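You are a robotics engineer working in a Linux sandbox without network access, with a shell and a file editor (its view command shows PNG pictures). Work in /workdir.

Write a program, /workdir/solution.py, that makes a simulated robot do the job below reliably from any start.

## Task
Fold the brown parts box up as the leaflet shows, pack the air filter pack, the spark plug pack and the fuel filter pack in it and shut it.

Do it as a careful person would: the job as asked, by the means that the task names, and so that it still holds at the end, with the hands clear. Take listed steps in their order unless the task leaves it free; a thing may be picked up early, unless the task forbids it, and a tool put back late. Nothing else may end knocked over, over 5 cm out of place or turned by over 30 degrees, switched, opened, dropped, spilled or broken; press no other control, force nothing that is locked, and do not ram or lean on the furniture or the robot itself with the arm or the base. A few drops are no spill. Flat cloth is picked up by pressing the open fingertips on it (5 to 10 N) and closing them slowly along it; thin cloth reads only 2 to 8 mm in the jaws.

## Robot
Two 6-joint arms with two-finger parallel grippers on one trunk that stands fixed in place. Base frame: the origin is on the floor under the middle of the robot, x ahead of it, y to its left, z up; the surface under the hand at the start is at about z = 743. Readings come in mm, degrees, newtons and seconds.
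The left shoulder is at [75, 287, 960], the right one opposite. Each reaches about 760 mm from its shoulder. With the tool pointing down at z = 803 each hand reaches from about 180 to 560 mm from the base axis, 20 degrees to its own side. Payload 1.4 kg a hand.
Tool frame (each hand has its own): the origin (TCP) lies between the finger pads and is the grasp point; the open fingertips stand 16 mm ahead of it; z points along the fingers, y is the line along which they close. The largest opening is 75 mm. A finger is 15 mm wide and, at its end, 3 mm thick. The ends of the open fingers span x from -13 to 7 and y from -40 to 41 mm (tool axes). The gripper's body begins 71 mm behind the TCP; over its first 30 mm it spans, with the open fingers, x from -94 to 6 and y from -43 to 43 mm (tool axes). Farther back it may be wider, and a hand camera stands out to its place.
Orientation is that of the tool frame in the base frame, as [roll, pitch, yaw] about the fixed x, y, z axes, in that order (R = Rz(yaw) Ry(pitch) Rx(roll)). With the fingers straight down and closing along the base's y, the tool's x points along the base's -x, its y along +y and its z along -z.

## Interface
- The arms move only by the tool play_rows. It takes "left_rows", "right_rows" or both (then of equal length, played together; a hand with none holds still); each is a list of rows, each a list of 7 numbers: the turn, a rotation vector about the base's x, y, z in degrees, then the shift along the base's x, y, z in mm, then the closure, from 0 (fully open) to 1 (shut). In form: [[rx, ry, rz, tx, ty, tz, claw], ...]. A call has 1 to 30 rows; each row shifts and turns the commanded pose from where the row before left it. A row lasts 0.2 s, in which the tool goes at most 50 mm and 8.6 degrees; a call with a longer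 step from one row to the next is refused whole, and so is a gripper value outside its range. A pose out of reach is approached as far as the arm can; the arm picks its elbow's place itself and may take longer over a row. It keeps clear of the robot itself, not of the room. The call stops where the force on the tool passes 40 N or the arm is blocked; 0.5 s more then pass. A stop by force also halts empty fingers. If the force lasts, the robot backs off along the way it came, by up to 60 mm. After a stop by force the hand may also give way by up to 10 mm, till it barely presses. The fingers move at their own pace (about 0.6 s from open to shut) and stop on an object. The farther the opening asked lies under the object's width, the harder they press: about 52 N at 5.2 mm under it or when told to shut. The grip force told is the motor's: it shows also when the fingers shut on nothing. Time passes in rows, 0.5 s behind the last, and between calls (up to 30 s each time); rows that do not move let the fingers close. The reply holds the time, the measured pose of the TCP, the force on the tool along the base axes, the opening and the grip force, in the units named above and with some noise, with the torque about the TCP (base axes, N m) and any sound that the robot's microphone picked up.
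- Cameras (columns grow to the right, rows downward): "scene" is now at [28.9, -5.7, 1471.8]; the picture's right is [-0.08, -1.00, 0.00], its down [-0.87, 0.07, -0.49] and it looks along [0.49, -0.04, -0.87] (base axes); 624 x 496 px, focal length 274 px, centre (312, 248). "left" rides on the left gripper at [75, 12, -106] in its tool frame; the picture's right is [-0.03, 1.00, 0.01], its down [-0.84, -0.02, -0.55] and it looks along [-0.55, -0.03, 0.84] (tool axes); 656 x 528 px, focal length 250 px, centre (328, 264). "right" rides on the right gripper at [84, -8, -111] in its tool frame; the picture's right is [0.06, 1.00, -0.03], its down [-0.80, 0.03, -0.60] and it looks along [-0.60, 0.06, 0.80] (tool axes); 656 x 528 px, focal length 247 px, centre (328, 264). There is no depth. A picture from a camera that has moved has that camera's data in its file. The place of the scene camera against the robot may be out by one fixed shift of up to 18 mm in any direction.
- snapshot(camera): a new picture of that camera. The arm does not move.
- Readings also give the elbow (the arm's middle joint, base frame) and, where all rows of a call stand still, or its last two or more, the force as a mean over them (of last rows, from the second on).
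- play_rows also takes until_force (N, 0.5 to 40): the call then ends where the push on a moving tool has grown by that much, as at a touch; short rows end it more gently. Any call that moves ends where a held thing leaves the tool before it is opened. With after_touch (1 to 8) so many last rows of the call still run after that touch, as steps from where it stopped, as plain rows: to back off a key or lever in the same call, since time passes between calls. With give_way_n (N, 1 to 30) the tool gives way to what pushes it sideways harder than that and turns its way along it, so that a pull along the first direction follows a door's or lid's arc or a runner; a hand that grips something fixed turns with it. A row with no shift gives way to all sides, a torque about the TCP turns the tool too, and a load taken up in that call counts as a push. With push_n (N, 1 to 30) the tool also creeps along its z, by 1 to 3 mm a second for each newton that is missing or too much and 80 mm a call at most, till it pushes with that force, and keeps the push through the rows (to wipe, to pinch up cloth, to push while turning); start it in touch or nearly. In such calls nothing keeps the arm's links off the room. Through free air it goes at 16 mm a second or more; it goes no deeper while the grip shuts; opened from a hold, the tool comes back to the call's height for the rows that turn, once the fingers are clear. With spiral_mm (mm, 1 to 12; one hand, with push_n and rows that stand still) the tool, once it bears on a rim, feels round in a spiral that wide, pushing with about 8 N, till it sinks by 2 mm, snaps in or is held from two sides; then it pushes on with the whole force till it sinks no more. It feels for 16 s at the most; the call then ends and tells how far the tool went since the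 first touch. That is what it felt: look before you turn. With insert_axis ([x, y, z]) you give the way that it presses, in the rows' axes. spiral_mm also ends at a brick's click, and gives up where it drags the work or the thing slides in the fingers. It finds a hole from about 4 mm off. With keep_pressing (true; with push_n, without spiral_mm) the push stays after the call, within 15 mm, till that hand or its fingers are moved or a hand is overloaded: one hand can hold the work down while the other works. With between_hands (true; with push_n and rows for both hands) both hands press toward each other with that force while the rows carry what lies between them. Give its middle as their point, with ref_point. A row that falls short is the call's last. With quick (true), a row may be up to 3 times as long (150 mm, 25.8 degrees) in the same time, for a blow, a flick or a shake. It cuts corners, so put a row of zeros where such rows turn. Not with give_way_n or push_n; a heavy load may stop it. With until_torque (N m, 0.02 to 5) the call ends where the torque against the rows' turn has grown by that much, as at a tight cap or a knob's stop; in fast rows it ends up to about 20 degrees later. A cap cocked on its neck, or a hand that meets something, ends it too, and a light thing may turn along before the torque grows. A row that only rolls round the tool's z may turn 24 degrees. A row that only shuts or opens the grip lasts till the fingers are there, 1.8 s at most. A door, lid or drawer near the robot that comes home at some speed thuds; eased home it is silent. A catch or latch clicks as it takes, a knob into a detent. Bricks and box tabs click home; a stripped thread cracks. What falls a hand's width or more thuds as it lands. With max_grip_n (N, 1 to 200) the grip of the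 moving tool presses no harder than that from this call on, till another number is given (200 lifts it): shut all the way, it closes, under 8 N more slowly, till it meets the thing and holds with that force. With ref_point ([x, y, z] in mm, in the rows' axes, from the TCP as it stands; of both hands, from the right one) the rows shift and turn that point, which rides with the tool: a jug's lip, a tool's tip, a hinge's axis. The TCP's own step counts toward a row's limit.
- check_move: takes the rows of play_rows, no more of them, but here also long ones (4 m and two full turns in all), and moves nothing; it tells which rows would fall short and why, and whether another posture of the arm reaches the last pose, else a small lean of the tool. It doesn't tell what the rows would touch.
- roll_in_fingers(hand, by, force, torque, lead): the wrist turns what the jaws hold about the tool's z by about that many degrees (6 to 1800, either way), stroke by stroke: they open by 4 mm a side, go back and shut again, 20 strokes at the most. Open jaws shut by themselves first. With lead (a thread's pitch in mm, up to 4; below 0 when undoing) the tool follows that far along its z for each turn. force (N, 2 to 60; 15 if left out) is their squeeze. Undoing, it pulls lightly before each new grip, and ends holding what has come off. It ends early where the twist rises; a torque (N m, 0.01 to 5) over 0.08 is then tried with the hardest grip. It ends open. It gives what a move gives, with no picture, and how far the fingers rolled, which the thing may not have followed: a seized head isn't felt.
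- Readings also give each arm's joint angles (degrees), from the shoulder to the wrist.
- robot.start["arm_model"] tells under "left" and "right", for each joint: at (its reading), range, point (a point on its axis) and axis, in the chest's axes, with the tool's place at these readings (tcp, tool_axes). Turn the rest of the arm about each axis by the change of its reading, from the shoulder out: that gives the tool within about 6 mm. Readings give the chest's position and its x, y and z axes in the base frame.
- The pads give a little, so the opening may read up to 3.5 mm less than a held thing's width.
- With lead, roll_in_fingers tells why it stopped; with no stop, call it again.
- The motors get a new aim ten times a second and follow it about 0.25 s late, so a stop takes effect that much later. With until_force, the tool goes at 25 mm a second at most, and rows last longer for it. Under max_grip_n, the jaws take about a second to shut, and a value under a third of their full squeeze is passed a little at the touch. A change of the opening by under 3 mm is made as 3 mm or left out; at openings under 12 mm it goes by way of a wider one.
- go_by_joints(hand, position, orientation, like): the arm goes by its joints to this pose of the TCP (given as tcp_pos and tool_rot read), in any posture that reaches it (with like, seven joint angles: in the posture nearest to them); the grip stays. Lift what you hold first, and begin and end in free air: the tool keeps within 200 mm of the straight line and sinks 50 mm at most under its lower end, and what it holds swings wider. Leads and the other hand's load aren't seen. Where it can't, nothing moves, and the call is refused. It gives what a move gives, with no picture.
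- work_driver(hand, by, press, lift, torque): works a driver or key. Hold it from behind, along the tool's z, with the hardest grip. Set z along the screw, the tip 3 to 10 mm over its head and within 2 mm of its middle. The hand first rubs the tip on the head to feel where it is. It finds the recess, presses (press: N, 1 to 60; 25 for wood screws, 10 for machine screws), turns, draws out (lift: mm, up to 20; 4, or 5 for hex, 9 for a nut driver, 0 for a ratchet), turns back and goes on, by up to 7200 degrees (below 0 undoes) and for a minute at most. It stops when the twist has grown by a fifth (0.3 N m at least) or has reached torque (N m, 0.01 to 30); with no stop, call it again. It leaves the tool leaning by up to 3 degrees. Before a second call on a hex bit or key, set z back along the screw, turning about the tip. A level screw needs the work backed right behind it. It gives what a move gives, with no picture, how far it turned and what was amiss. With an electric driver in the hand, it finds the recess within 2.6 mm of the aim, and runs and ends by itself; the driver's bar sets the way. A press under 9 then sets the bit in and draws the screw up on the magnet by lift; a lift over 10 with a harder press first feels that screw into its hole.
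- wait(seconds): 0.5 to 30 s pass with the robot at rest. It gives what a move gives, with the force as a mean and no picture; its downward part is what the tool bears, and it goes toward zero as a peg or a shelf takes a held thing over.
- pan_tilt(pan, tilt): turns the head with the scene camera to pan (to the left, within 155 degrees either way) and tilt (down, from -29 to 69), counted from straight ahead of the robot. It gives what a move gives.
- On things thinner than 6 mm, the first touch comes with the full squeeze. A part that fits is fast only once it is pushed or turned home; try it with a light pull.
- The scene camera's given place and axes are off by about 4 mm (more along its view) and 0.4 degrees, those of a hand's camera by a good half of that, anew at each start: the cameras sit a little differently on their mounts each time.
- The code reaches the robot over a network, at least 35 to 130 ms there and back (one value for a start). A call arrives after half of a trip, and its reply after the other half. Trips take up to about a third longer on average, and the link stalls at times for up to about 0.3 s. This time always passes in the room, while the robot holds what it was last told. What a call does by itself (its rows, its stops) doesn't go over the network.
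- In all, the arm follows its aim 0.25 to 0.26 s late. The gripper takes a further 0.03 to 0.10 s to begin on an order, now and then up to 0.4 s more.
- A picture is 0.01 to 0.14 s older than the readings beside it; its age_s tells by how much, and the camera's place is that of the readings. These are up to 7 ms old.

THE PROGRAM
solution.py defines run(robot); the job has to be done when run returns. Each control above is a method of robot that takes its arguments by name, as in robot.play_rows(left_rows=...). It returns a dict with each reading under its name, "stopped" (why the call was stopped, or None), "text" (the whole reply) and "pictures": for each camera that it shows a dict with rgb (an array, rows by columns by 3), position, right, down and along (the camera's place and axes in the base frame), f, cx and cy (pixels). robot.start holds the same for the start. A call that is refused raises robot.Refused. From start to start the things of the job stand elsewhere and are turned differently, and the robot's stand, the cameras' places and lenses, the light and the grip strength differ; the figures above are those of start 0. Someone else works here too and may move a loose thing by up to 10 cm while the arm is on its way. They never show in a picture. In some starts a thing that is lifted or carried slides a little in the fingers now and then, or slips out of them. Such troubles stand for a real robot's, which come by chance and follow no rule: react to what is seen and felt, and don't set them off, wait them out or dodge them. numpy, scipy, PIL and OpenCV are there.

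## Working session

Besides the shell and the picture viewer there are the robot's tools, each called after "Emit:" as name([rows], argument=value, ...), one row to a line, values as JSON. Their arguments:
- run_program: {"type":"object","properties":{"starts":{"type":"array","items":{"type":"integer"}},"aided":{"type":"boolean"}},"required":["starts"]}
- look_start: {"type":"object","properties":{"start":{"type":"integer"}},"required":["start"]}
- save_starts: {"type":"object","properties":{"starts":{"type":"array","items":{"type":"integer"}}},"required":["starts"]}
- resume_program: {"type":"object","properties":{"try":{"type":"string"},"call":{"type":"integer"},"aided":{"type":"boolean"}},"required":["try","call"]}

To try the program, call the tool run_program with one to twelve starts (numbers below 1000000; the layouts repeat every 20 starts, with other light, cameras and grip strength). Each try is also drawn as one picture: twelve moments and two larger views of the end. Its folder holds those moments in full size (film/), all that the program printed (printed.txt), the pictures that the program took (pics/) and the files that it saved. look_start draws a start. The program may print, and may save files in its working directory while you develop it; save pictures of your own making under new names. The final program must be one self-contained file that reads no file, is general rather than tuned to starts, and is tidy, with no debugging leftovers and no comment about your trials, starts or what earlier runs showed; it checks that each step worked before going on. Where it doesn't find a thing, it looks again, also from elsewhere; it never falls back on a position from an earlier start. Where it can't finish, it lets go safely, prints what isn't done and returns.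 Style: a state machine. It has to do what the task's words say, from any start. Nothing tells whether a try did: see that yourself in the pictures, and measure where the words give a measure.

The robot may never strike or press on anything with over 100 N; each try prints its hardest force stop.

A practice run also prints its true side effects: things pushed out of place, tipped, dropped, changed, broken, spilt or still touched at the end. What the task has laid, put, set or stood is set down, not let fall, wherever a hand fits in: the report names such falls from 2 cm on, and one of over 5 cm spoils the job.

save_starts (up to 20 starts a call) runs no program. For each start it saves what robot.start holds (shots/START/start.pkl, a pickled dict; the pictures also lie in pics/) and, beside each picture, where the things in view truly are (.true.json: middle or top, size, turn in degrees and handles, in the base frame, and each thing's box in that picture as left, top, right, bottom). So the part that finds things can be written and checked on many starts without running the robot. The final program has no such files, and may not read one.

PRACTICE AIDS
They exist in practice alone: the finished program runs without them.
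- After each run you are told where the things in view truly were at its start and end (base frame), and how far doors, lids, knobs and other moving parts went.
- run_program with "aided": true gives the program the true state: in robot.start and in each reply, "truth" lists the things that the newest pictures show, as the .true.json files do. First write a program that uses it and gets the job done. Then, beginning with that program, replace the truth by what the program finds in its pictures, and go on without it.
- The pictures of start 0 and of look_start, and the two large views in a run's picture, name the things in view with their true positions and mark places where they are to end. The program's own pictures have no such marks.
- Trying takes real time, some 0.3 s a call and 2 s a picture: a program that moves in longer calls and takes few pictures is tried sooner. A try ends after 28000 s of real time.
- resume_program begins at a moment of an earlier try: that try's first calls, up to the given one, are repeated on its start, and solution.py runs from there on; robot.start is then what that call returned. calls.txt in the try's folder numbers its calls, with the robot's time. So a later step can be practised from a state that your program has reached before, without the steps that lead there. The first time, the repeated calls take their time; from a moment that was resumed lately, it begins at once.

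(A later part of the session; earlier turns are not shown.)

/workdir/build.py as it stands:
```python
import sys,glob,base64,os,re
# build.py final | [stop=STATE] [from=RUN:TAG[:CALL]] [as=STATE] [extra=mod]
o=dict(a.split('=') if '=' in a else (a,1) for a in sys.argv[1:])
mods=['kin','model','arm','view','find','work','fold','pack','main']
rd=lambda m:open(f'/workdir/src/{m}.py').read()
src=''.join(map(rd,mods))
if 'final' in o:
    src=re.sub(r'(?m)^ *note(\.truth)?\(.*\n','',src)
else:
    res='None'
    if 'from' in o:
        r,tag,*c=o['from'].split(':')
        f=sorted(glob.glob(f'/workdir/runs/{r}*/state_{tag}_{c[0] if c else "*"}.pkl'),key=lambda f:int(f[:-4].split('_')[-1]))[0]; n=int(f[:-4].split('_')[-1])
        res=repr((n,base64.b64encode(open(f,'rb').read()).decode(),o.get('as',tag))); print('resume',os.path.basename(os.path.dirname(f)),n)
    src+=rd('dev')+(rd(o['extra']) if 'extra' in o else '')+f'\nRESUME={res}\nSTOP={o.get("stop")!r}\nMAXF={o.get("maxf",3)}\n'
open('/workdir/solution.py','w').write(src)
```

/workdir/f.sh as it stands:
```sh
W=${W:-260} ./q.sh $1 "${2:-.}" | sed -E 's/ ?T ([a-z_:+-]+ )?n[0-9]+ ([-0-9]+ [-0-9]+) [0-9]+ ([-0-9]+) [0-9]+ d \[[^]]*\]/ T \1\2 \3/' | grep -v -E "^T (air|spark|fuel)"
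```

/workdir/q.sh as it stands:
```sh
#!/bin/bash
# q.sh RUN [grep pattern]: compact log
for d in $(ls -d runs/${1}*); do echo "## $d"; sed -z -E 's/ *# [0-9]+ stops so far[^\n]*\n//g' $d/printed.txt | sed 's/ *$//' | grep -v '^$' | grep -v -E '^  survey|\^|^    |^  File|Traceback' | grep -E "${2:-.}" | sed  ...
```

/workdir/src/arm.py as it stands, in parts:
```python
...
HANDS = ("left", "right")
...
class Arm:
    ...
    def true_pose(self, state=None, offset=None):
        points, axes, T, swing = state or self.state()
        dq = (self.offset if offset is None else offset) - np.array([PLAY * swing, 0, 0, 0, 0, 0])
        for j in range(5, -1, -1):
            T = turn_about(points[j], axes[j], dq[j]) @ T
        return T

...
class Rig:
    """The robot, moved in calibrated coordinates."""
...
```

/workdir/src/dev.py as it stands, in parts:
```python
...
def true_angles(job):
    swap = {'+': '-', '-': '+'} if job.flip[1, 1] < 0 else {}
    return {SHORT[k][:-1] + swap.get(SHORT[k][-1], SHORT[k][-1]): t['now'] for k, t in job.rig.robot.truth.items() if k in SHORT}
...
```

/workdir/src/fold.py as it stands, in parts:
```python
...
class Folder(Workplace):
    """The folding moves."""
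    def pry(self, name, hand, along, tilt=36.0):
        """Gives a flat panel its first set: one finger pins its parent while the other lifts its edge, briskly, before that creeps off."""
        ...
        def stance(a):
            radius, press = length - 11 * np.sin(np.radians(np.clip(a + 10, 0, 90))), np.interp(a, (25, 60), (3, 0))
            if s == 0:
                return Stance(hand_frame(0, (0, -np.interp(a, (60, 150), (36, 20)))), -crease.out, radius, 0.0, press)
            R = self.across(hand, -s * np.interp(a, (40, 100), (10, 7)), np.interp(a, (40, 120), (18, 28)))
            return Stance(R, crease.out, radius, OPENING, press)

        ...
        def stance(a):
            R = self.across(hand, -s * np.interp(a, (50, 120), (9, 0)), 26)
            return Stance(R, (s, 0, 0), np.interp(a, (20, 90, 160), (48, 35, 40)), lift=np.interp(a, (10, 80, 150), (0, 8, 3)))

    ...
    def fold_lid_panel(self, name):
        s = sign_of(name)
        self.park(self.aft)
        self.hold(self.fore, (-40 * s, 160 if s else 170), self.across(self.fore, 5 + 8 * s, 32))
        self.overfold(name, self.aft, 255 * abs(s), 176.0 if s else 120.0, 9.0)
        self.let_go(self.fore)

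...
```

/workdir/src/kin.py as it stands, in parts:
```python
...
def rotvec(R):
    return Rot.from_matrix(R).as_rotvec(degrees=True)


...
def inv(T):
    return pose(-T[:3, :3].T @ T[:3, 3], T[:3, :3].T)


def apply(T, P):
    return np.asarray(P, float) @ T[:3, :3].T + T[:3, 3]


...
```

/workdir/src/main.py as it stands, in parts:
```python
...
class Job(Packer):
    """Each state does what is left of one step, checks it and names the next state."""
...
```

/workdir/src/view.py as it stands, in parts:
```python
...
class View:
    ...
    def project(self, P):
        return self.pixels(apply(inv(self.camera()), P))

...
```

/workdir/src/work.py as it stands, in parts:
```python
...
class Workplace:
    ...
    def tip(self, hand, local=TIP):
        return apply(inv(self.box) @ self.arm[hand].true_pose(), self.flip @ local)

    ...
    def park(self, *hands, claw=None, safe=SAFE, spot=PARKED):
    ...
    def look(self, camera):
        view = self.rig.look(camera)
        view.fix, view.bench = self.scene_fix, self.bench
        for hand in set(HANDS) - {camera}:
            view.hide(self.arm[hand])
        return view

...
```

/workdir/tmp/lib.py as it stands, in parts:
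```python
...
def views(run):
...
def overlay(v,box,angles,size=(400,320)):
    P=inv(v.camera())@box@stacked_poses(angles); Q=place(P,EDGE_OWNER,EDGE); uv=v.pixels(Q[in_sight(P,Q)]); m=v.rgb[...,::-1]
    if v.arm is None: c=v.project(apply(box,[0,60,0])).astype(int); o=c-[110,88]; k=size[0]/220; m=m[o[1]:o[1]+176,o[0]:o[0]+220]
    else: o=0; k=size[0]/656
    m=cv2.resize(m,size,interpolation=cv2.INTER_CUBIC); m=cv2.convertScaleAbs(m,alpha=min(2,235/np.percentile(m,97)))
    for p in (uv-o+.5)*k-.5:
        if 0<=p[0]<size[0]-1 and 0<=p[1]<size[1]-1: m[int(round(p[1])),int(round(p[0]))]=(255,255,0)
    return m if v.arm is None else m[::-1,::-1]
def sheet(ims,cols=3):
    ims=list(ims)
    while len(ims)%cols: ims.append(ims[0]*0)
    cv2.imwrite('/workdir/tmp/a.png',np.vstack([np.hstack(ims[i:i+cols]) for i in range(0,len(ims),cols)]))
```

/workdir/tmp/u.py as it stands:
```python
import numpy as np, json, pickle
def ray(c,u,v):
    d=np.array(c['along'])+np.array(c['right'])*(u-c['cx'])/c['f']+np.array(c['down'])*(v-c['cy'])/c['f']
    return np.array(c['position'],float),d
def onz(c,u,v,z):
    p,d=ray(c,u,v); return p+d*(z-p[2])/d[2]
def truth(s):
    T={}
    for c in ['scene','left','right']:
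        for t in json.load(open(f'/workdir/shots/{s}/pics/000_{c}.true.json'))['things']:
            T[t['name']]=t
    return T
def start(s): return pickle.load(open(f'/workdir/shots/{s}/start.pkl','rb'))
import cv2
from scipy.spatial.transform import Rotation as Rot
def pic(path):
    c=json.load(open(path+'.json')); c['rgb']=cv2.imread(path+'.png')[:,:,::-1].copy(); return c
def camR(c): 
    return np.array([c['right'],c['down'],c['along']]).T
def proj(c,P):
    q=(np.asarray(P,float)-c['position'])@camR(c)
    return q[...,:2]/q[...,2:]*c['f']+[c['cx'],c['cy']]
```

```bash
cd /workdir && for d in runs/079_*; do ./f.sh $(basename $d) | grep -B1 -E "T fold_lid_panel:(wing|flap)" | grep -o -E "(wing.|flap)=[0-9]+" | tr '\n' ' '; echo $(basename $d); done; ./f.sh 079_start44 | sed -n '/==  *wings/,/== *back/p' | cut -c1-230; cat src/pack.py
```

```text
wing+=172 wing+=93 wing-=170 wing-=90 flap=116 flap=59 079_start41
079_start43
wing+=172 wing+=91 wing-=171 wing-=78 flap=119 flap=59 079_start44
079_start45
079_start46
wing+=172 wing+=102 wing-=172 wing-=102 flap=116 flap=58 079_start47
wing+=172 wing+=100 wing-=172 wing-=103 flap=125 flap=63 079_start48
wing+=172 wing+=95 wing-=172 wing-=103 flap=128 flap=65 079_start49
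wing+=172 wing+=101 wing-=172 wing-=102 flap=130 flap=66 079_start53
wing+=172 wing+=103 wing-=172 wing-=102 flap=124 flap=63 079_start56
079_start58
wing+=172 wing+=103 wing-=172 wing-=102 flap=133 flap=68 079_start60
== wings call 460 t 618.6
 locate left 0.89 [-0.5 -0.8] {}
 pry 0 62.4 52.8 locate left 0.88 [1.2 0 ] {'wing+': 16}
 saw 16 T 396 -86 0 wing+=20
 locate left 0.9 [1.6 -0.3] {}
 pry 0 61.8 46.1 locate left 0.88 [1.4 -1.5] {'wing-': 16}
 saw 16 T 397 -87 0 wing-=20
 locate left 0.83 [-0.7 0.4] {}
 pry 0 63.0 45.8 locate left 0.84 [-0.9 0.3] {'flap': 19}
 saw 19 T 398 -86 0 flap=20
 hold right [-7.3 -8.5 -9.4] [-1 -2.6 27.1]
 locate left 0.79 [-4.4 -0 ] {'wing+': 17}
 14/2/-1 22/2/-1 29/3/-1 38/4/-2 49/4/-4 68/4/-5 78/4/-6 92/4/-5 104/4/-3 119/4/-2 130/4/-1 146/4/-1 159/4/-1 171/4/-1 177/4/-1
 T 400 -84 1 wing+=172
 T fold_lid_panel:wing+ 400 -84 1 wing+=91
 hold right [-5.6 -3.4 -6.3] [-1.3 -0.6 26.8]
 locate left 0.77 [9.3 -2.4] {'wing-': 14}
 21/2/-2 31/1/2 37/2/4 36/3/4 36/5/4 39/7/3 45/8/3 86/9/-1
 T 400 -84 1 wing-=88
!! Trouble wings 543 the panel wing- has stuck at 86 degrees g fold_lid_panel overfold
 T clear 400 -84 1 wing-=43
 blank [425 18 743.8 0.7] 0.6667611
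 locate scene 0.6 [-11.7 10.2] {}
== wings call 553 t 755.6
 hold right [-4.9 -4.7 -6.2] [0.5 -0.2 26.3]
 locate left 0.57 [12.7 -10.5] {'wing-': 34}
 41/2/-15 47/0/1 55/2/1 66/2/0 75/3/0 82/3/-0 92/4/-0 103/4/-1 114/5/-1 126/5/-1 142/5/-2 155/5/-2 159/5/-1 163/6/2 167/7/4 169/9/7 170/9/7
 T 400 -84 1 wing-=171
 T fold_lid_panel:wing- 400 -84 1 wing-=78
 hold right [-5.1 -4 -5.7] [0.2 -0.1 25.1]
 locate left 0.66 [-1.3 5.1] {'flap': 1}
 27/2/-5 33/1/-2 42/2/-2 51/3/-2 66/3/-2 72/3/-2 87/4/-1 105/4/-1 120/3/-1
 T 400 -84 1 flap=119
 T fold_lid_panel:flap 400 -84 1 flap=59
 T end 400 -84 1
== wings call 606 t 823.1
 T end 400 -84 1
== back call 609 t 828.8


# ---- Packing ----

PACK_GRIP = 12.0
CARRY = 85.0         # height of a carried pack's underside
SLOTS = {"air filter pack": -2.0, "spark plug pack": -57.0, "fuel filter pack": 56.0}


def grasp(pack, turn, pitch, roll):
    """Tool pose in the pack's frame; a positive pitch leans the hand toward its camera."""
    return tool_at([0, 0, pack.size[2] - 10 + abs(roll) / 5], rz(turn) @ DOWN @ ry(-pitch) @ rx(roll), np.array([0, 0, 8.0]))


def raised(T, height):
    return pose(UP * height) @ T


class Packer(Folder):
    """The moves with the packs."""

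    def __init__(self, robot):
        super().__init__(robot)
        self.packs = {}
        self.load = None                 # the hand that holds a pack, and the pose in which it took it
        self.decoys = []                 # places where something only had a pack's colour

    def seek(self, names):
        """Finds packs with the head camera; it looks on until each shows clearly."""
        best = {}
        for view in self.look_around():
            for name in names:
                found = [pack for pack in find_packs(view, name, self.box[2, 3])
                         if sum(n == name and gap(T, pack.T)[0] < 30 for n, T in self.decoys) < 2]
                if found and (name not in best or found[0].misfit < best[name].misfit):
                    best[name] = found[0]
                    note("seek", name, found[0].T[:2, 3], found[0].size, round(found[0].misfit, 1), len(found))
            if len(best) == len(names) and all(pack.misfit < 3.2 for pack in best.values()):
                break
        self.packs.update(best)
        self.park(*HANDS)
        if len(best) < len(names):
            raise Trouble(f"the {min(set(names) - set(best))} is not to be seen")

    def plan_grasp(self, pack, goals, boxed, hands=HANDS):
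        """The easiest hand, grasp and goal with which a pack can be taken to one of the goals."""
        body = np.array([[x, y, -80] for x in (-100, 110) for y in (-50, 50)])

        def cost(choice):
            hand, how = choice
            crowded = np.clip(10 - self.bench.room(apply(pack.T @ grasp(pack, *how), body)), 0, 40).sum()
            return abs(how[1]) + 3 * abs(how[2]) + 0.4 * crowded + (self.arm[hand].side * pack.T[1, 3] < 0) * 15

        def fits(hand, T):
            return all(self.arm[hand].solve_anew(pose(d) @ T) is not None for d in ((-5, 0, 0), (5, 0, CARRY)))

        choices = [(hand, (turn, pitch, roll)) for hand in hands for turn in (0, 180)
                   for pitch in range(-10 if boxed else -40, 31, 10) for roll in (0, -8, 8, -16, 16)]
        for hand, how in sorted(choices, key=cost):
            if gap(pack.T, pose(self.arm[hand].chain.point[0]))[0] < 740 and fits(hand, pack.T @ grasp(pack, *how)):
                for goal in (T @ pose(R=rz(turn)) for T in goals for turn in (0, 180)):
                    if fits(hand, goal @ grasp(pack, *how[:2], 0)):
                        return hand, how, goal
        return None

    def sight(self, hand, name, near):
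        """The pack as this hand's camera sees it, turned like the given pose; None if it doesn't."""
        for pack in find_packs(self.look(hand), name, self.box[2, 3]):
            if gap(pack.T, near)[0] < 140:
                pack.T = pack.T @ pose(R=rz(180 * (gap(pack.T, near)[1] > 90)))
                note("sight", name, pack.T[:2, 3], np.array(gap(pack.T, near)), pack.size, round(pack.misfit, 1))
                return pack
        return None

    def reach(self, hand, T, height):
        """Comes down on a pose from above, making up for how far the hand trails; gives the height that is lacking."""
        arm, lag = self.arm[hand], np.zeros(3)
        for _ in range(2):
            self.rig.move(hand, [Way(pose(lag) @ raised(T, height), step=15, rows=2, exact=False)])
            lag = np.clip(lag + 0.8 * (raised(T, height) - arm.true_pose())[:3, 3], -6, 6)
        self.rig.move(hand, [Way(pose(lag) @ T, step=7, exact=False)])
        return arm.true_pose()[2, 3] - T[2, 3]

    def pick(self, name, goals, boxed):
        """Takes a pack up; gives the hand, and the pose in which it is to set the pack down."""
        pack, hands = self.packs[name], HANDS
        for _ in range(4):
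            plan = self.plan_grasp(pack, goals, boxed, hands)
            if plan is None:
                raise Trouble(f"the {name} lies out of reach")
            hand, how, goal = plan
            hands, expected, over = (hand,), pack.T, raised(pack.T @ grasp(pack, *how), CARRY)
            self.fly(hand, over, 0.0)
            self.rig.rest()
            pack = self.sight(hand, name, expected)
            if pack is None:
                self.decoys.append((name, expected))
                raise Trouble(f"the {name} is not where it was seen")
            if gap(pack.T, expected)[0] < 12 and gap(pack.T, expected)[1] < 10:
                break
        note("pick", hand, how)
        arm, T = self.arm[hand], pack.T @ grasp(pack, *how)
        self.rig.grip(hand, max(0.0, 1 - (pack.size[1] + 24) / OPENING))
        if self.reach(hand, T, 26) > 7:
            raise Trouble(f"a finger has landed on the {name}")
        self.rig.move(hand, [Way(claw=1.0), Way(rows=9)], max_grip_n=PACK_GRIP)
        note("width", arm.width, pack.size[1])
        if abs(arm.width - pack.size[1] + 1) > 6:
            self.release(hand)
            raise Trouble(f"the {name} is not between the fingers")
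        self.load = hand, T
        return hand, goal @ grasp(pack, *how[:2], 0)

    def release(self, hand):
        arm = self.arm[hand]
        self.load, self.rig.carrying = None, False
        self.rig.move(hand, [Way(claw=max(0.0, 1 - (arm.width + 9) / OPENING)), Way(rows=4)])
        self.rig.move(hand, [Way(raised(arm.goal(), 25), step=7, exact=False), Way(raised(arm.goal(), CARRY), exact=False)], max_grip_n=200)

    def move_pack(self, name, goals, boxed=False):
        """Carries a pack to the first of the goals that can be reached; gives the pack as the hand then sees it."""
        hand, T = self.pick(name, goals, boxed)
        arm, width = self.arm[hand], self.arm[hand].width

        def check_hold():
            if arm.width < width - 6:
                self.load = None
                raise Trouble(f"the {name} has slipped out of the fingers")

        self.rig.carrying = True
        self.rig.move(hand, [Way(raised(arm.goal(), CARRY), step=15, exact=False)])
        check_hold()
        q = arm.solve_anew(raised(T, CARRY))
        if abs(q[0] - arm.q[0]) > 100:
            self.fly(hand, self.leaning(hand, pose([310, 310 * arm.side, T[2, 3] + CARRY], arm.chain.fk((q + arm.q) / 2)[:3, :3])))
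        self.fly(hand, raised(T, CARRY))
        check_hold()
        lack = self.reach(hand, T, 58 if boxed else 20)
        note("lack", round(lack, 1), arm.width)
        check_hold()
        if lack > 19:
            raise Trouble(f"the {name} has come down on something")
        self.release(hand)
        self.rig.rest()
        return self.sight(hand, name, T @ pose(R=DOWN))

    def put_back(self):
        """Returns a pack that is still in the fingers to where it was taken."""
        (hand, T), self.load = self.load, None
        if self.arm[hand].width > 12:
            self.rise(hand, CARRY + 15)
            self.fly(hand, raised(T, CARRY))
            self.reach(hand, T, 20)
        self.release(hand)

    def free_spots(self, name, busy):
        """Poses on the bare bench where a pack is out of the way and easy to take, the handiest first."""
        pack = self.packs[name]
        taken = busy | self.bench.cover([p.corners() for n, p in self.packs.items() if n != name], 24)
        outline = np.array([[x, y, 0] for x in (-0.5, -0.25, 0, 0.25, 0.5) for y in (-0.5, 0, 0.5)]) * pack.size
        spots = []
        for x, y, side, yaw in itertools.product(range(200, 661, 15), range(120, 601, 15), (-1, 1), (0, -45, 45, 90)):
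            T = flat_pose([x, y * side, self.box[2, 3], yaw])
            P = apply(T, outline)
            depth, room = self.bench.depth(P).min(), self.bench.room(P).min()
            if depth > 10 and room > 15 and np.hypot(x - 60, y - 300) < 600 and not taken[self.bench.cell(P)].any():
                tight = max(0, 25 - depth) + max(0, 40 - room) / 2
                spots.append((10 * tight + np.hypot(x - 390, y - 380) + 0.3 * gap(T, pack.T)[0] + abs(yaw) / 3, side, T))
        spots.sort(key=lambda spot: spot[0])
        return [T for side in np.sign(pack.T[1, 3]) * np.array([1, -1]) for T in [T for _, s, T in spots if s == side][:8]]

    def work_zone(self, *frames):
        """The cells that the card passes on its way through the frames, and those that the hands need round the last."""
        hands = apply(frames[-1], [[x, y, 0] for x in (-190, 190) for y in (-255, 385)])
        return self.bench.cover([shape for B in frames for shape in blank_shapes(B)], 14) | self.bench.cover([hands])

    def is_boxed(self, name, pack):
        """Whether a pack lies low in the tray, clear of the wings, the flap and the other packs' places."""
        corners = apply(inv(self.box), pack.corners())
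        return bool((np.abs(corners - [0, 3, 0]) < (86, 70, 40)).all()) and abs(corners[:, 0].mean() - SLOTS[name]) < 12

    def box_pack(self, name):
        """Lays a pack lengthwise in its third of the tray, by way of a better place if it lies awkwardly."""
        slot = pose(apply(self.box, [SLOTS[name], 0, 1]), self.box[:3, :3] @ rz(90) @ self.flip)
        if self.plan_grasp(self.packs[name], [slot], True) is None:
            self.move_pack(name, self.free_spots(name, self.work_zone(self.box)))
            self.seek([name])
        pack = self.move_pack(name, [slot], True)
        if pack is None or not self.is_boxed(name, pack):
            raise Trouble(f"the {name} is not seen to lie in its place in the box")
```

```bash
cd /workdir && ls runs/079_start41/*wings*.pkl runs/079_start44/*wings*.pkl; cat > src/x.py <<'EOF'
def _w(self):
    self.park(*HANDS)
    self.pry("wing-", self.aft, 235, 32.0)
    return "w2"
Job.w1 = _w
def _w2(self):
    self.fold_lid_panel("wing-")
    return None
Job.w2 = _w2
_mv = Rig.move
_crank = Folder.crank
def _c(self, hand, crease, stance, *a, **k):
    def mv(rig, h, pts, **o):
        r = _mv(rig, h, pts, **o)
        T = inv(self.box) @ self.arm[hand].true_pose()
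        print('\n tip', self.tip(hand, stance(0).finger), 'lean %.1f' % np.degrees(np.arctan2(T[0, 2], -T[2, 2])), 'F', self.arm[hand].force, 'cmd', self.arm[hand].push[:3], 'w', self.arm[hand].width, end=' ')
        self.look(hand); print('true %.0f' % true_angles(self)['wing-'], end=' ')
        return r
    Rig.move = mv
    try: return _crank(self, hand, crease, stance, *a, **k)
    finally: Rig.move = _mv
Folder.crank = _c
EOF
python3 build.py from=079_start41:wings:$(ls runs/079_start41/*wings*.pkl | head -1 | sed 's/.*_//; s/.pkl//') as=w1 extra=x maxf=1
```

```text
runs/079_start41/state_wings_512.pkl
runs/079_start41/state_wings_682.pkl
runs/079_start44/state_wings_460.pkl
runs/079_start44/state_wings_606.pkl
resume 079_start41 512
```

```bash
cd /workdir/tmp && cat > t.py <<'EOF'
from lib import *
ims=[]
for v in views('079_start43'):
    if v.r['n']>160 and v.name=='right':
        print(v.r['n'],v.r['tag'],v.r['box'][:3,3])
        if v.r['n'] not in (216,229,237): ims.append(overlay(v,v.r['box'],v.r['angles']))
sheet(ims[:12],4)
EOF
python3 t.py; cd ..; ./f.sh 079_start43 | grep -E "calibrate|off|goal" | cut -c1-200;  sed -n '/^def silhouette/,/^def in_sight/p' src/view.py
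```

```text
192  [392.68 -79.   737.11]
195  [392.68 -79.   737.11]
198  [392.68 -79.   737.11]
201  [392.68 -79.   737.11]
207  [392.26 -77.75 740.57]
213  [396.45 -79.19 740.57]
214  [394.51 -77.31 740.57]
218  [394.51 -77.31 740.57]
224  [391.88 -76.84 740.57]
225  [389.5  -74.06 740.57]
233  [389.5  -74.06 740.57]
237  [395.12 -77.02 740.57]
252  [391.47 -77.36 740.57]
262  [391.46 -77.37 740.57]
 calibrate left 2 [0 -0 0.1 1.6 -0.3 0.1] [1.4 -0.1 3.3 0 0.1 0 ] [350.8 108.5 738 2.3]
 calibrate right 2 [-0.2 0.1 0.2 2.7 0.7 0.5] [0.7 -1.5 3.1 0.1 0 -0 ] [349.3 108.9 737.1 2.3]
 goal [396 -85] 0.0
 off 200 2
 off 39 0
 off 7 0
 calibrate left 4 [-0.2 0.3 -0.8 2.3 -0.1 -0.1] [1.3 -0.1 2.9 0 0.2 -0.1] [395.3 -76.7 739.7 0.1]
 calibrate right 4 [-0.5 0.2 -0.6 3.4 0.5 0.9] [1.1 -1.9 3.3 0.1 -0 -0 ] [392.3 -77.8 740.6 -0.3]
def silhouette(view, poses):
    """The edge points that stand against the background: panel numbers, blank points, pixels and normals."""
    Q = place(poses, EDGE_OWNER, EDGE)
    uv = view.pixels(Q)
    along = view.pixels(place(poses, EDGE_OWNER, EDGE + np.cross(EDGE_NORMAL, [0, 0, 1]))) - uv
    stretch = np.linalg.norm(along, axis=1)
    n = along[:, ::-1] * [1, -1] / np.maximum(stretch, 1e-9)[:, None]
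    n *= np.sign(((view.pixels(place(poses, EDGE_OWNER, EDGE + EDGE_NORMAL)) - uv) * n).sum(1, keepdims=True))
    P = EDGE.copy()
    P[:, 2] = THICK / 2 * np.sign(((view.pixels(place(poses, EDGE_OWNER, EDGE + [0, 0, 1])) - uv) * n).sum(1))
    uv = view.pixels(place(poses, EDGE_OWNER, P))
    covered = (card_mask(view, poses) | view.gripper).astype(np.float32)
    ok = (Q[:, 2] > 40) & (stretch > 0.1) & (sample(view.gripper.astype(np.float32), uv, 1.0) == 0)
    for d in (2.5, 6.0):
        ok &= sample(covered, uv + n * d, 1.0) < 0.3
    return EDGE_OWNER[ok], P[ok], uv[ok], n[ok]


def match_edges(view, poses, reach):
    """Finds the card's silhouette near its expected place; gives the matches and the number looked for."""
    owner, P, uv, n = silhouette(view, poses)
    if len(P) == 0:
        return (owner, P, uv, n), 0
    along = n[:, ::-1] * [1, -1]
    s = np.arange(-reach - 2, reach + 2.01, 0.5)
    line = uv[:, None] + n[:, None] * s[None, :, None]
    image = cv2.GaussianBlur(view.log, (0, 0), 0.6 if reach < 8 else 1.2)
    colour = sum(sample(image, line + k * along[:, None]) for k in (-1.5, 0, 1.5)) / 3
    light = colour @ BENCH_OVER_CARD
    warm = colour[..., 0] - colour[..., 2]
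    step = light[:, 4:] - light[:, :-4]
    step = np.nan_to_num(np.maximum(step, np.minimum(-step, warm[:, :-4] - warm[:, 4:]) * view.off_bench(uv)[:, None])) * (warm[:, :-4] > 0.25)
    i = np.clip(np.argmax(step * (1 - 0.3 * np.abs(s[2:-2]) / reach), 1), 1, step.shape[1] - 2)
    k = np.arange(len(i))
    a, b, c = step[k, i - 1], step[k, i], step[k, i + 1]
    shift = s[2:-2][i] + 0.5 * np.clip(0.5 * (a - c) / np.minimum(a - 2 * b + c, -1e-6), -1, 1)
    ok = (b > 0.07) & (a > 0) & (c > 0)
    return (owner[ok], P[ok], (uv + n * shift[:, None])[ok], n[ok]), len(P)


def misses(view, poses, matches):
    owner, P, uv, n = matches
    return ((view.pixels(place(poses, owner, P)) - uv) * n).sum(1)


def in_sight(poses, Q):
```

View /workdir/tmp/a.png

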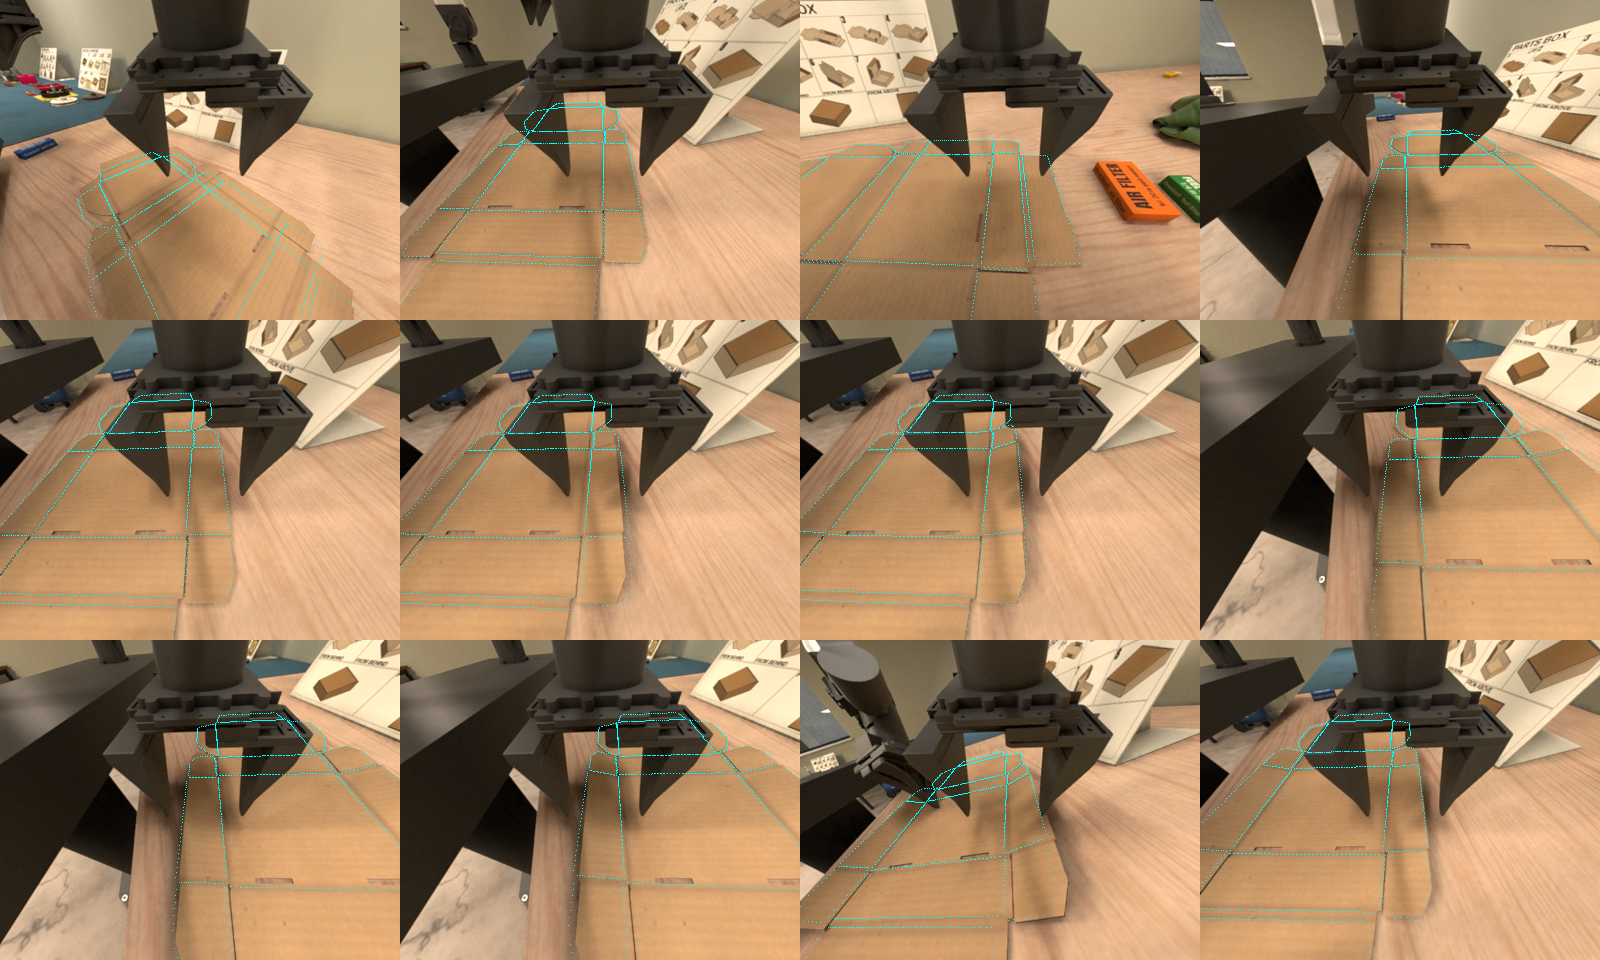

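```bash
cd /workdir && sed -n '/==  *sides/,/Trouble/p' runs/079_start43/printed.txt | grep '#' | cut -c1-250 | head; sed -n '1,62p' src/view.py; sed -n '226,242p' runs/079_start43/calls.txt | cut -c1-200
```

```text
# ---- Pictures ----

class View:
    """A picture with its camera; a hand camera's place follows the arm's calibration."""

    def __init__(self, picture, arm=None):
        self.rgb = np.asarray(picture["rgb"])
        self.log = np.log(self.rgb.astype(np.float32) + 6)
        self.f = float(picture["f"])
        self.centre = np.array([picture["cx"], picture["cy"]], float) - 0.5
        u, _, vt = np.linalg.svd(np.array([picture["right"], picture["down"], picture["along"]], float).T)
        self.given = pose(picture["position"], u @ vt)
        self.arm = arm
        self.name = arm.name if arm else "scene"
        self.fix = np.zeros(6)           # the scene camera's error
        self.bench = None
        self.slope = None
        self.gripper = np.zeros(self.rgb.shape[:2], np.uint8)
        if arm:
            self.state = arm.state()
            self.width = arm.width
            self.bracket = inv(arm.as_read) @ self.given
            for part in gripper_parts(self.width):
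                fill(self.gripper, self, apply(self.from_tool(arm.mount), part))
            self.gripper = cv2.dilate(self.gripper, np.ones((9, 9), np.uint8))

    def hide(self, arm):
        """Masks an arm that does not carry this camera."""
        to_camera, mask = inv(self.camera()), np.zeros_like(self.gripper)
        joints = arm.state()[0]
        for part in gripper_parts(arm.width) + [HAND_CAMERA]:
            fill(mask, self, apply(to_camera @ arm.true_pose(), part))
        for a, b in zip(joints[1:5], joints[2:]):
            fill(mask, self, apply(to_camera, np.vstack([a + LINK, b + LINK])))
        self.gripper |= cv2.dilate(mask, np.ones((7, 7), np.uint8))

    def from_tool(self, mount):
        return inv(self.bracket @ small_pose(mount))

    def camera(self, offset=None, mount=None):
        if self.arm is None:
            return self.given @ small_pose(self.fix if mount is None else mount)
        return self.arm.true_pose(self.state, offset) @ inv(self.from_tool(self.arm.mount if mount is None else mount))

    def pixels(self, Q):
        return Q[..., :2] / np.maximum(Q[..., 2:], 1.0) * self.f + self.centre

    def project(self, P):
        return self.pixels(apply(inv(self.camera()), P))

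    def on_plane(self, uv, z):
        C = self.camera()
        uv = np.asarray(uv, float)
        d = np.concatenate([(uv - self.centre) / self.f, np.ones(uv.shape[:-1] + (1,))], -1) @ C[:3, :3].T
        return C[:3, 3] + d * (z - C[2, 3]) / d[..., 2:]

    def off_bench(self, uv):
        """Which pixels look past the bench's edge, where the background is darker than the card."""
        return np.ones(len(uv), bool) if self.bench is None else self.bench.depth(self.on_plane(uv, self.bench.z)) < 6

226 310.9 s play_rows
227 313.9 s play_rows
228 317.6 s play_rows
229 319.0 s play_rows
230 321.6 s play_rows
231 324.8 s play_rows
232 326.1 s play_rows
233 326.2 s snapshot
234 328.4 s play_rows
235 329.3 s play_rows
236 330.3 s play_rows
237 330.4 s snapshot
238 331.3 s play_rows
239 332.8 s play_rows
240 334.4 s play_rows
241 336.1 s play_rows
242 339.3 s play_rows
```

Emit:
resume_program(try="079_start41", call=512, aided=true)

```text
start 41: the program ran to its end; ended at 821 s after 48 calls; force stops 0; side effects: none; picture: runs/080_start41/film.png
truly, at the start (base frame, mm): brown parts box middle [324.0, -102.0, 734.0], turned 2.0 degrees; air filter pack middle [324.0, -352.0, 743.0], turned 176.0 degrees; brown parts box inside top [324.0, -101.0, 735.0], turned 2.0 degrees; spark plug pack middle [484.0, -377.0, 745.0], turned -32.0 degrees; fuel filter pack middle [420.0, 357.0, 744.0], turned -130.0 degrees; brown parts box lid middle [318.0, 109.0, 734.0], turned to 0.0 degrees (shut 90.0, open 0.0); brown parts box back wall middle [321.0, 6.0, 734.0], turned to -0.0 degrees (shut 90.0, open 0.0); brown parts box left lid wing middle [205.0, 109.0, 734.0], turned to 0.0 degrees (shut 90.0, open 0.0); brown parts box left back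 ear middle [198.0, 2.0, 734.0], turned to 0.0 degrees (shut 90.0, open 0.0); brown parts box wall top middle [328.0, -241.0, 734.0], turned to -0.0 degrees (shut 90.0, open 0.0); brown parts box front wall middle [327.0, -211.0, 734.0], turned to -0.0 degrees (shut 90.0, open 0.0); brown parts box inner wall middle [328.0, -270.0, 734.0], turned to -0.0 degrees (shut 90.0, open 0.0); brown parts box lid flap middle [315.0, 207.0, 734.0], turned to 0.0 degrees (shut 90.0, open 0.0); brown parts box right lid wing middle [430.0, 115.0, 734.0], turned to 0.0 degrees (shut 90.0, open 0.0); brown parts box right back ear middle [444.0, 8.0, 734.0], turned to 0.0 degrees (shut 90.0, open 0.0); brown parts box left front ear middle [204.0, -213.0, 734.0], turned to -0.0 degrees (shut 90.0, open 0.0)
truly, at the end (base frame, mm): brown parts box middle [403.0, -86.0, 734.0], turned -1.0 degrees; air filter pack middle [400.0, -84.0, 746.0], turned -91.0 degrees; brown parts box inside top [403.0, -84.0, 735.0], turned -1.0 degrees; spark plug pack middle [346.0, -82.0, 748.0], turned 89.0 degrees; fuel filter pack middle [461.0, -87.0, 747.0], turned 90.0 degrees; brown parts box lid flap middle [408.0, 224.0, 734.0], turned to 0.1 degrees (shut 90.0, open 0.0); brown parts box wall top middle [402.0, -164.0, 787.0], turned to 89.8 degrees (shut 90.0, open 0.0); brown parts box left lid wing middle [296.0, 131.0, 742.0], turned to 22.4 degrees (shut 90.0, open 0.0); brown parts box front wall middle [402.0, -167.0, 761.0], turned to 89.5 degrees (shut 90.0, open 0.0); brown parts box inner wall middle [402.0, -160.0, 761.0], turned to 89.4 degrees (shut 90.0, open 0.0); brown parts box lid middle [406.0, 126.0, 734.0], turned to -0.0 degrees (shut 90.0, open 0.0); brown parts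 box left side middle [306.0, -84.0, 761.0], turned to 89.2 degrees (shut 90.0, open 0.0); brown parts box right lid wing middle [519.0, 127.0, 734.0], turned to 0.1 degrees (shut 90.0, open 0.0)
truly, parts that move: brown parts box lid turns from 90 (shut) to 0 (open) degrees: 0 at the start, -0.1 to 1 on the way, -0 at the end; brown parts box back wall turns from 90 (shut) to 0 (open) degrees: -0 at the start, -1.5 to 2.1 on the way, 0 at the end; brown parts box left lid wing turns from 90 (shut) to 0 (open) degrees: 0 at the start, 0 to 49.1 on the way, 22.4 at the end; brown parts box left back ear turns from 90 (shut) to 0 (open) degrees: 0 at the start, -13.9 to 163.7 on the way, 88.2 at the end; brown parts box wall top turns from 90 (shut) to 0 (open) degrees: -0 at the start, -0.1 to 95.7 on the way, 89.8 at the end; brown parts box front wall turns from 90 (shut) to 0 (open) degrees: -0 at the start, -0.2 to 90.5 on the way, 89.5 at the end; brown parts box inner wall turns from 90 (shut) to 0 (open) degrees: -0 at the start, -0 to 109.4 on the way, 89.4 at the end; brown parts box lid flap turns from 90 (shut) to 0 (open) degrees: 0 at the start, 0 to 0.1 on the way, 0.1 at the end
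```

```bash
cd /workdir && ./f.sh 080 | cut -c1-170
```

```text
## runs/080_start41
== w1 call 512 t 749.8
 locate left 0.84 [-1.2 -1.1] {}
 pry 0 61.0 45.8 locate left 0.76 [-1.2 -1.2] {'wing-': 17}
 saw 17 T 403 -86 -1 side+=89 bear+=89 rim=90 fear+=90 inner=89 front=90 bear-=88 fear-=90 side-=89 wing-=17
 T end 403 -86 -1
== w2 call 526 t 772.6
 hold right [-0.4 -6.4 -2.9] [-1.7 -1 25.3]
 locate left 0.73 [1.6 -0.9] {'wing-': 17}
 tip [-127 254.6 11.4] lean 11.4 F [-2 0.5 -2.5] cmd [3.2 0 1.6] w 75.0 true 31 20/2/-4
 tip [-127.7 256.3 18.9] lean 10.2 F [-1.8 -0.6 -2 ] cmd [2.4 0 0.1] w 75.0 true 34 30/1/3
 tip [-126.2 257.3 22.2] lean 8.7 F [-5.1 1.5 -1 ] cmd [2 0 0.6] w 75.0 true 37 35/2/4
 tip [-125 257.3 22.7] lean 7.4 F [-5.4 0.2 -1.2] cmd [2.5 0 1.6] w 75.0 true 38 36/3/4
 tip [-123.7 258 23.8] lean 7.4 F [-6.9 -0.6 0.2] cmd [3.6 0 2.9] w 75.0 true 40 39/5/4
 tip [-122 258.4 24.9] lean 7.4 F [-7 1.2 0.4] cmd [4.7 0 4 ] w 75.0 true 42 41/6/3
 tip [-120.5 258.2 26.1] lean 7.3 F [-5.3 1.8 -0.7] cmd [5.9 0 5 ] w 75.0 true 44 44/8/3
 tip [-117 258.3 28.4] lean 7.5 F [-8.1 1.5 1.9] cmd [6.9 0 5.7] w 75.0 true 49 50/9/3
 T 403 -86 -1 wing-=49
!! Trouble w2 552 the panel wing- has stuck at 50 degrees g fold_lid_panel overfold
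 T clear 403 -86 -1 wing-=22
FINAL w2 side+=89 bear+=89 rim=90 fear+=90 inner=89 front=90 back=0 bear-=88 fear-=90 side-=89 lid=-0 flap=0 wing-=22 wing+=0
```

```bash
cd /workdir/tmp && cat > t.py <<'EOF'
from lib import *
ims=[]
for v in views('079_start43'):
    if v.r['n'] in (233,237):
        T=v.r['hands']['right'][0]; B=v.r['box']; tb=v.r['truth']['brown parts box']
        for s in (-1,1):
            p=apply(T,[5.1,s*39.3,16]); print(v.r['n'],apply(inv(B),p),p); cv2.circle(v.rgb,tuple(np.round(v.project(p)).astype(int).tolist()),2,(255,0,0),-1)
        print((inv(B)@T)[:3,2], B[:3,3], tb['centre'], tb['yaw'], np.degrees(B[1,0]))
        ims.append(overlay(v,B,v.r['angles'],(820,660)))
sheet(ims,2)
EOF
python3 t.py; grep -n "BENCH_OVER_CARD =\|WANDER_SIGMA =" ../src/view.py
```

```text
233 [145.84 -61.55  34.25] [ 533.67 -139.42  774.82]
233 [ 69.32 -63.48  52.12] [ 457.13 -139.34  792.69]
[-0.22  0.29 -0.93] [389.5  -74.06 740.57] [401.0, -76.0, 736.0] 0.0 -1.5079159847857853
237 [101.02 -61.09  14.45] [ 496.27 -137.89  755.02]
237 [ 25.55 -63.25  36.3 ] [ 420.8  -140.21  776.87]
[-0.27  0.28 -0.92] [395.12 -77.02 740.57] [401.0, -76.0, 736.0] 0.0 0.12302701441651105
106:BENCH_OVER_CARD = np.array([0.15, 0.4, 0.45], np.float32)     # the bench is lighter than the card, most so in blue
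334:WANDER_SIGMA = np.array([0.1, 0.1, 0.1, 0.25, 0.25, 0.25])    # and their change with posture
```

View /workdir/tmp/a.png

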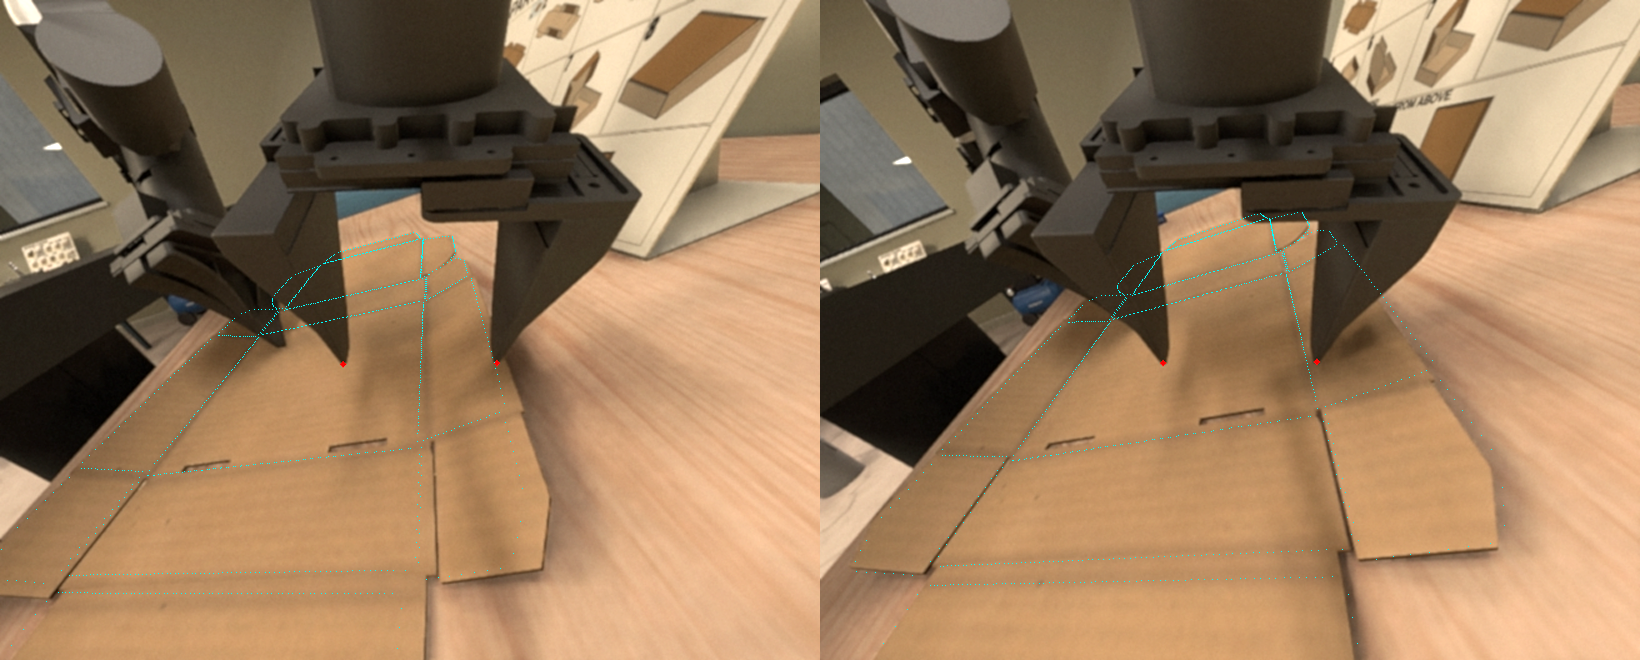

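```bash
cd /workdir && cat > src/x.py <<'EOF'
_pl = Rig.play
def _p(self, tracks, **o):
    r = _pl(self, tracks, **o)
    for h in tracks:
        a = self.arm[h]
        print('\n G', self.robot.n, h, (a.as_read - a.aim)[:3, 3], rotvec(a.as_read[:3,:3] @ a.aim[:3,:3].T), 'push', a.push[:3], a.doubt, [f.name for f in traceback.extract_stack()][-4:-1], end='')
    return r
Rig.play = _p
EOF
python3 build.py from=079_start43:sides extra=x maxf=1 stop=ears
```

```text
resume 079_start43 204
```

Emit:
resume_program(try="079_start43", call=204, aided=true)

```text
start 43: the program ran to its end; ended at 368 s after 56 calls; force stops 0; side effects: none; picture: runs/081_start43/film.png
truly, at the start (base frame, mm): brown parts box middle [356.0, 110.0, 736.0], turned 2.0 degrees; air filter pack middle [517.0, -268.0, 746.0], turned -11.0 degrees; brown parts box inside top [356.0, 112.0, 738.0], turned 2.0 degrees; spark plug pack middle [203.0, 450.0, 747.0], turned 28.0 degrees; fuel filter pack middle [347.0, -137.0, 747.0], turned -49.0 degrees; brown parts box inner wall middle [363.0, -57.0, 736.0], turned to -0.0 degrees (shut 90.0, open 0.0); brown parts box wall top middle [362.0, -28.0, 736.0], turned to -0.0 degrees (shut 90.0, open 0.0); brown parts box front wall middle [360.0, 2.0, 736.0], turned to -0.0 degrees (shut 90.0, open 0.0); brown parts box left front ear middle [238.0, -2.0, 736.0], turned to -0.0 degrees (shut 90.0, open 0.0); brown parts box back wall middle [351.0, 219.0, 736.0], turned to -0.0 degrees (shut 90.0, open 0.0); brown parts box right front ear middle [483.0, 8.0, 736.0], turned to -0.0 degrees (shut 90.0, open 0.0); brown parts box left back ear middle [228.0, 213.0, 736.0], turned to 0.0 degrees (shut 90.0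, open 0.0); brown parts box lid middle [347.0, 321.0, 736.0], turned to 0.0 degrees (shut 90.0, open 0.0); brown parts box left lid wing middle [234.0, 320.0, 736.0], turned to 0.0 degrees (shut 90.0, open 0.0); brown parts box left side middle [233.0, 105.0, 736.0], turned to 0.0 degrees (shut 90.0, open 0.0); brown parts box right back ear middle [474.0, 223.0, 736.0], turned to 0.0 degrees (shut 90.0, open 0.0)
truly, at the end (base frame, mm): brown parts box middle [397.0, -76.0, 737.0], turned 0.0 degrees; air filter pack middle [409.0, -371.0, 746.0], turned 0.0 degrees; brown parts box inside top [397.0, -74.0, 738.0], turned 0.0 degrees; spark plug pack middle [203.0, 450.0, 747.0], turned 28.0 degrees; fuel filter pack middle [393.0, -447.0, 747.0], turned -179.0 degrees; brown parts box lid flap middle [395.0, 234.0, 737.0], turned to 0.0 degrees (shut 90.0, open 0.0); brown parts box left front ear middle [277.0, -184.0, 748.0], turned to 0.0 degrees (shut 90.0, open 0.0); brown parts box inner wall middle [398.0, -243.0, 737.0], turned to 0.0 degrees (shut 90.0, open 0.0); brown parts box wall top middle [398.0, -214.0, 737.0], turned to -0.0 degrees (shut 90.0, open 0.0); brown parts box left lid wing middle [283.0, 138.0, 737.0], turned to 0.1 degrees (shut 90.0, open 0.0); brown parts box front wall middle [397.0, -184.0, 737.0], turned to 0.0 degrees (shut 90.0, open 0.0); brown parts box lid middle [396.0, 136.0, 736.0], turned to 0.0 degrees (shut 90.0, open 0.0); brown parts box left side middle [276.0, -76.0, 748.0], turned to 26.0 degrees (shut 90.0, open 0.0); brown parts box right front ear middle [520.0, -183.0, 742.0], turned to 0.0 degrees (shut 90.0, open 0.0); brown parts box right lid wing middle [508.0, 140.0, 737.0], turned to 0.1 degrees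 (shut 90.0, open 0.0); brown parts box left back ear middle [276.0, 31.0, 748.0], turned to 0.0 degrees (shut 90.0, open 0.0)
truly, parts that move: brown parts box inner wall turns from 90 (shut) to 0 (open) degrees: -0 at the start, -0 to 0.1 on the way, 0 at the end; brown parts box wall top turns from 90 (shut) to 0 (open) degrees: -0 at the start, -0.1 to -0 on the way, -0 at the end; brown parts box front wall turns from 90 (shut) to 0 (open) degrees: -0 at the start, -0 to 0.1 on the way, 0 at the end; brown parts box left front ear turns from 90 (shut) to 0 (open) degrees: -0 at the start, -0 to -0 on the way, 0 at the end; brown parts box back wall turns from 90 (shut) to 0 (open) degrees: -0 at the start, -0 to 0.1 on the way, -0 at the end; brown parts box right front ear turns from 90 (shut) to 0 (open) degrees: -0 at the start, -0 to -0 on the way, 0 at the end; brown parts box left back ear turns from 90 (shut) to 0 (open) degrees: 0 at the start, 0 to 0 on the way, 0 at the end; brown parts box lid turns from 90 (shut) to 0 (open) degrees: 0 at the start, -0.1 to 0 on the way, 0 at the end
```

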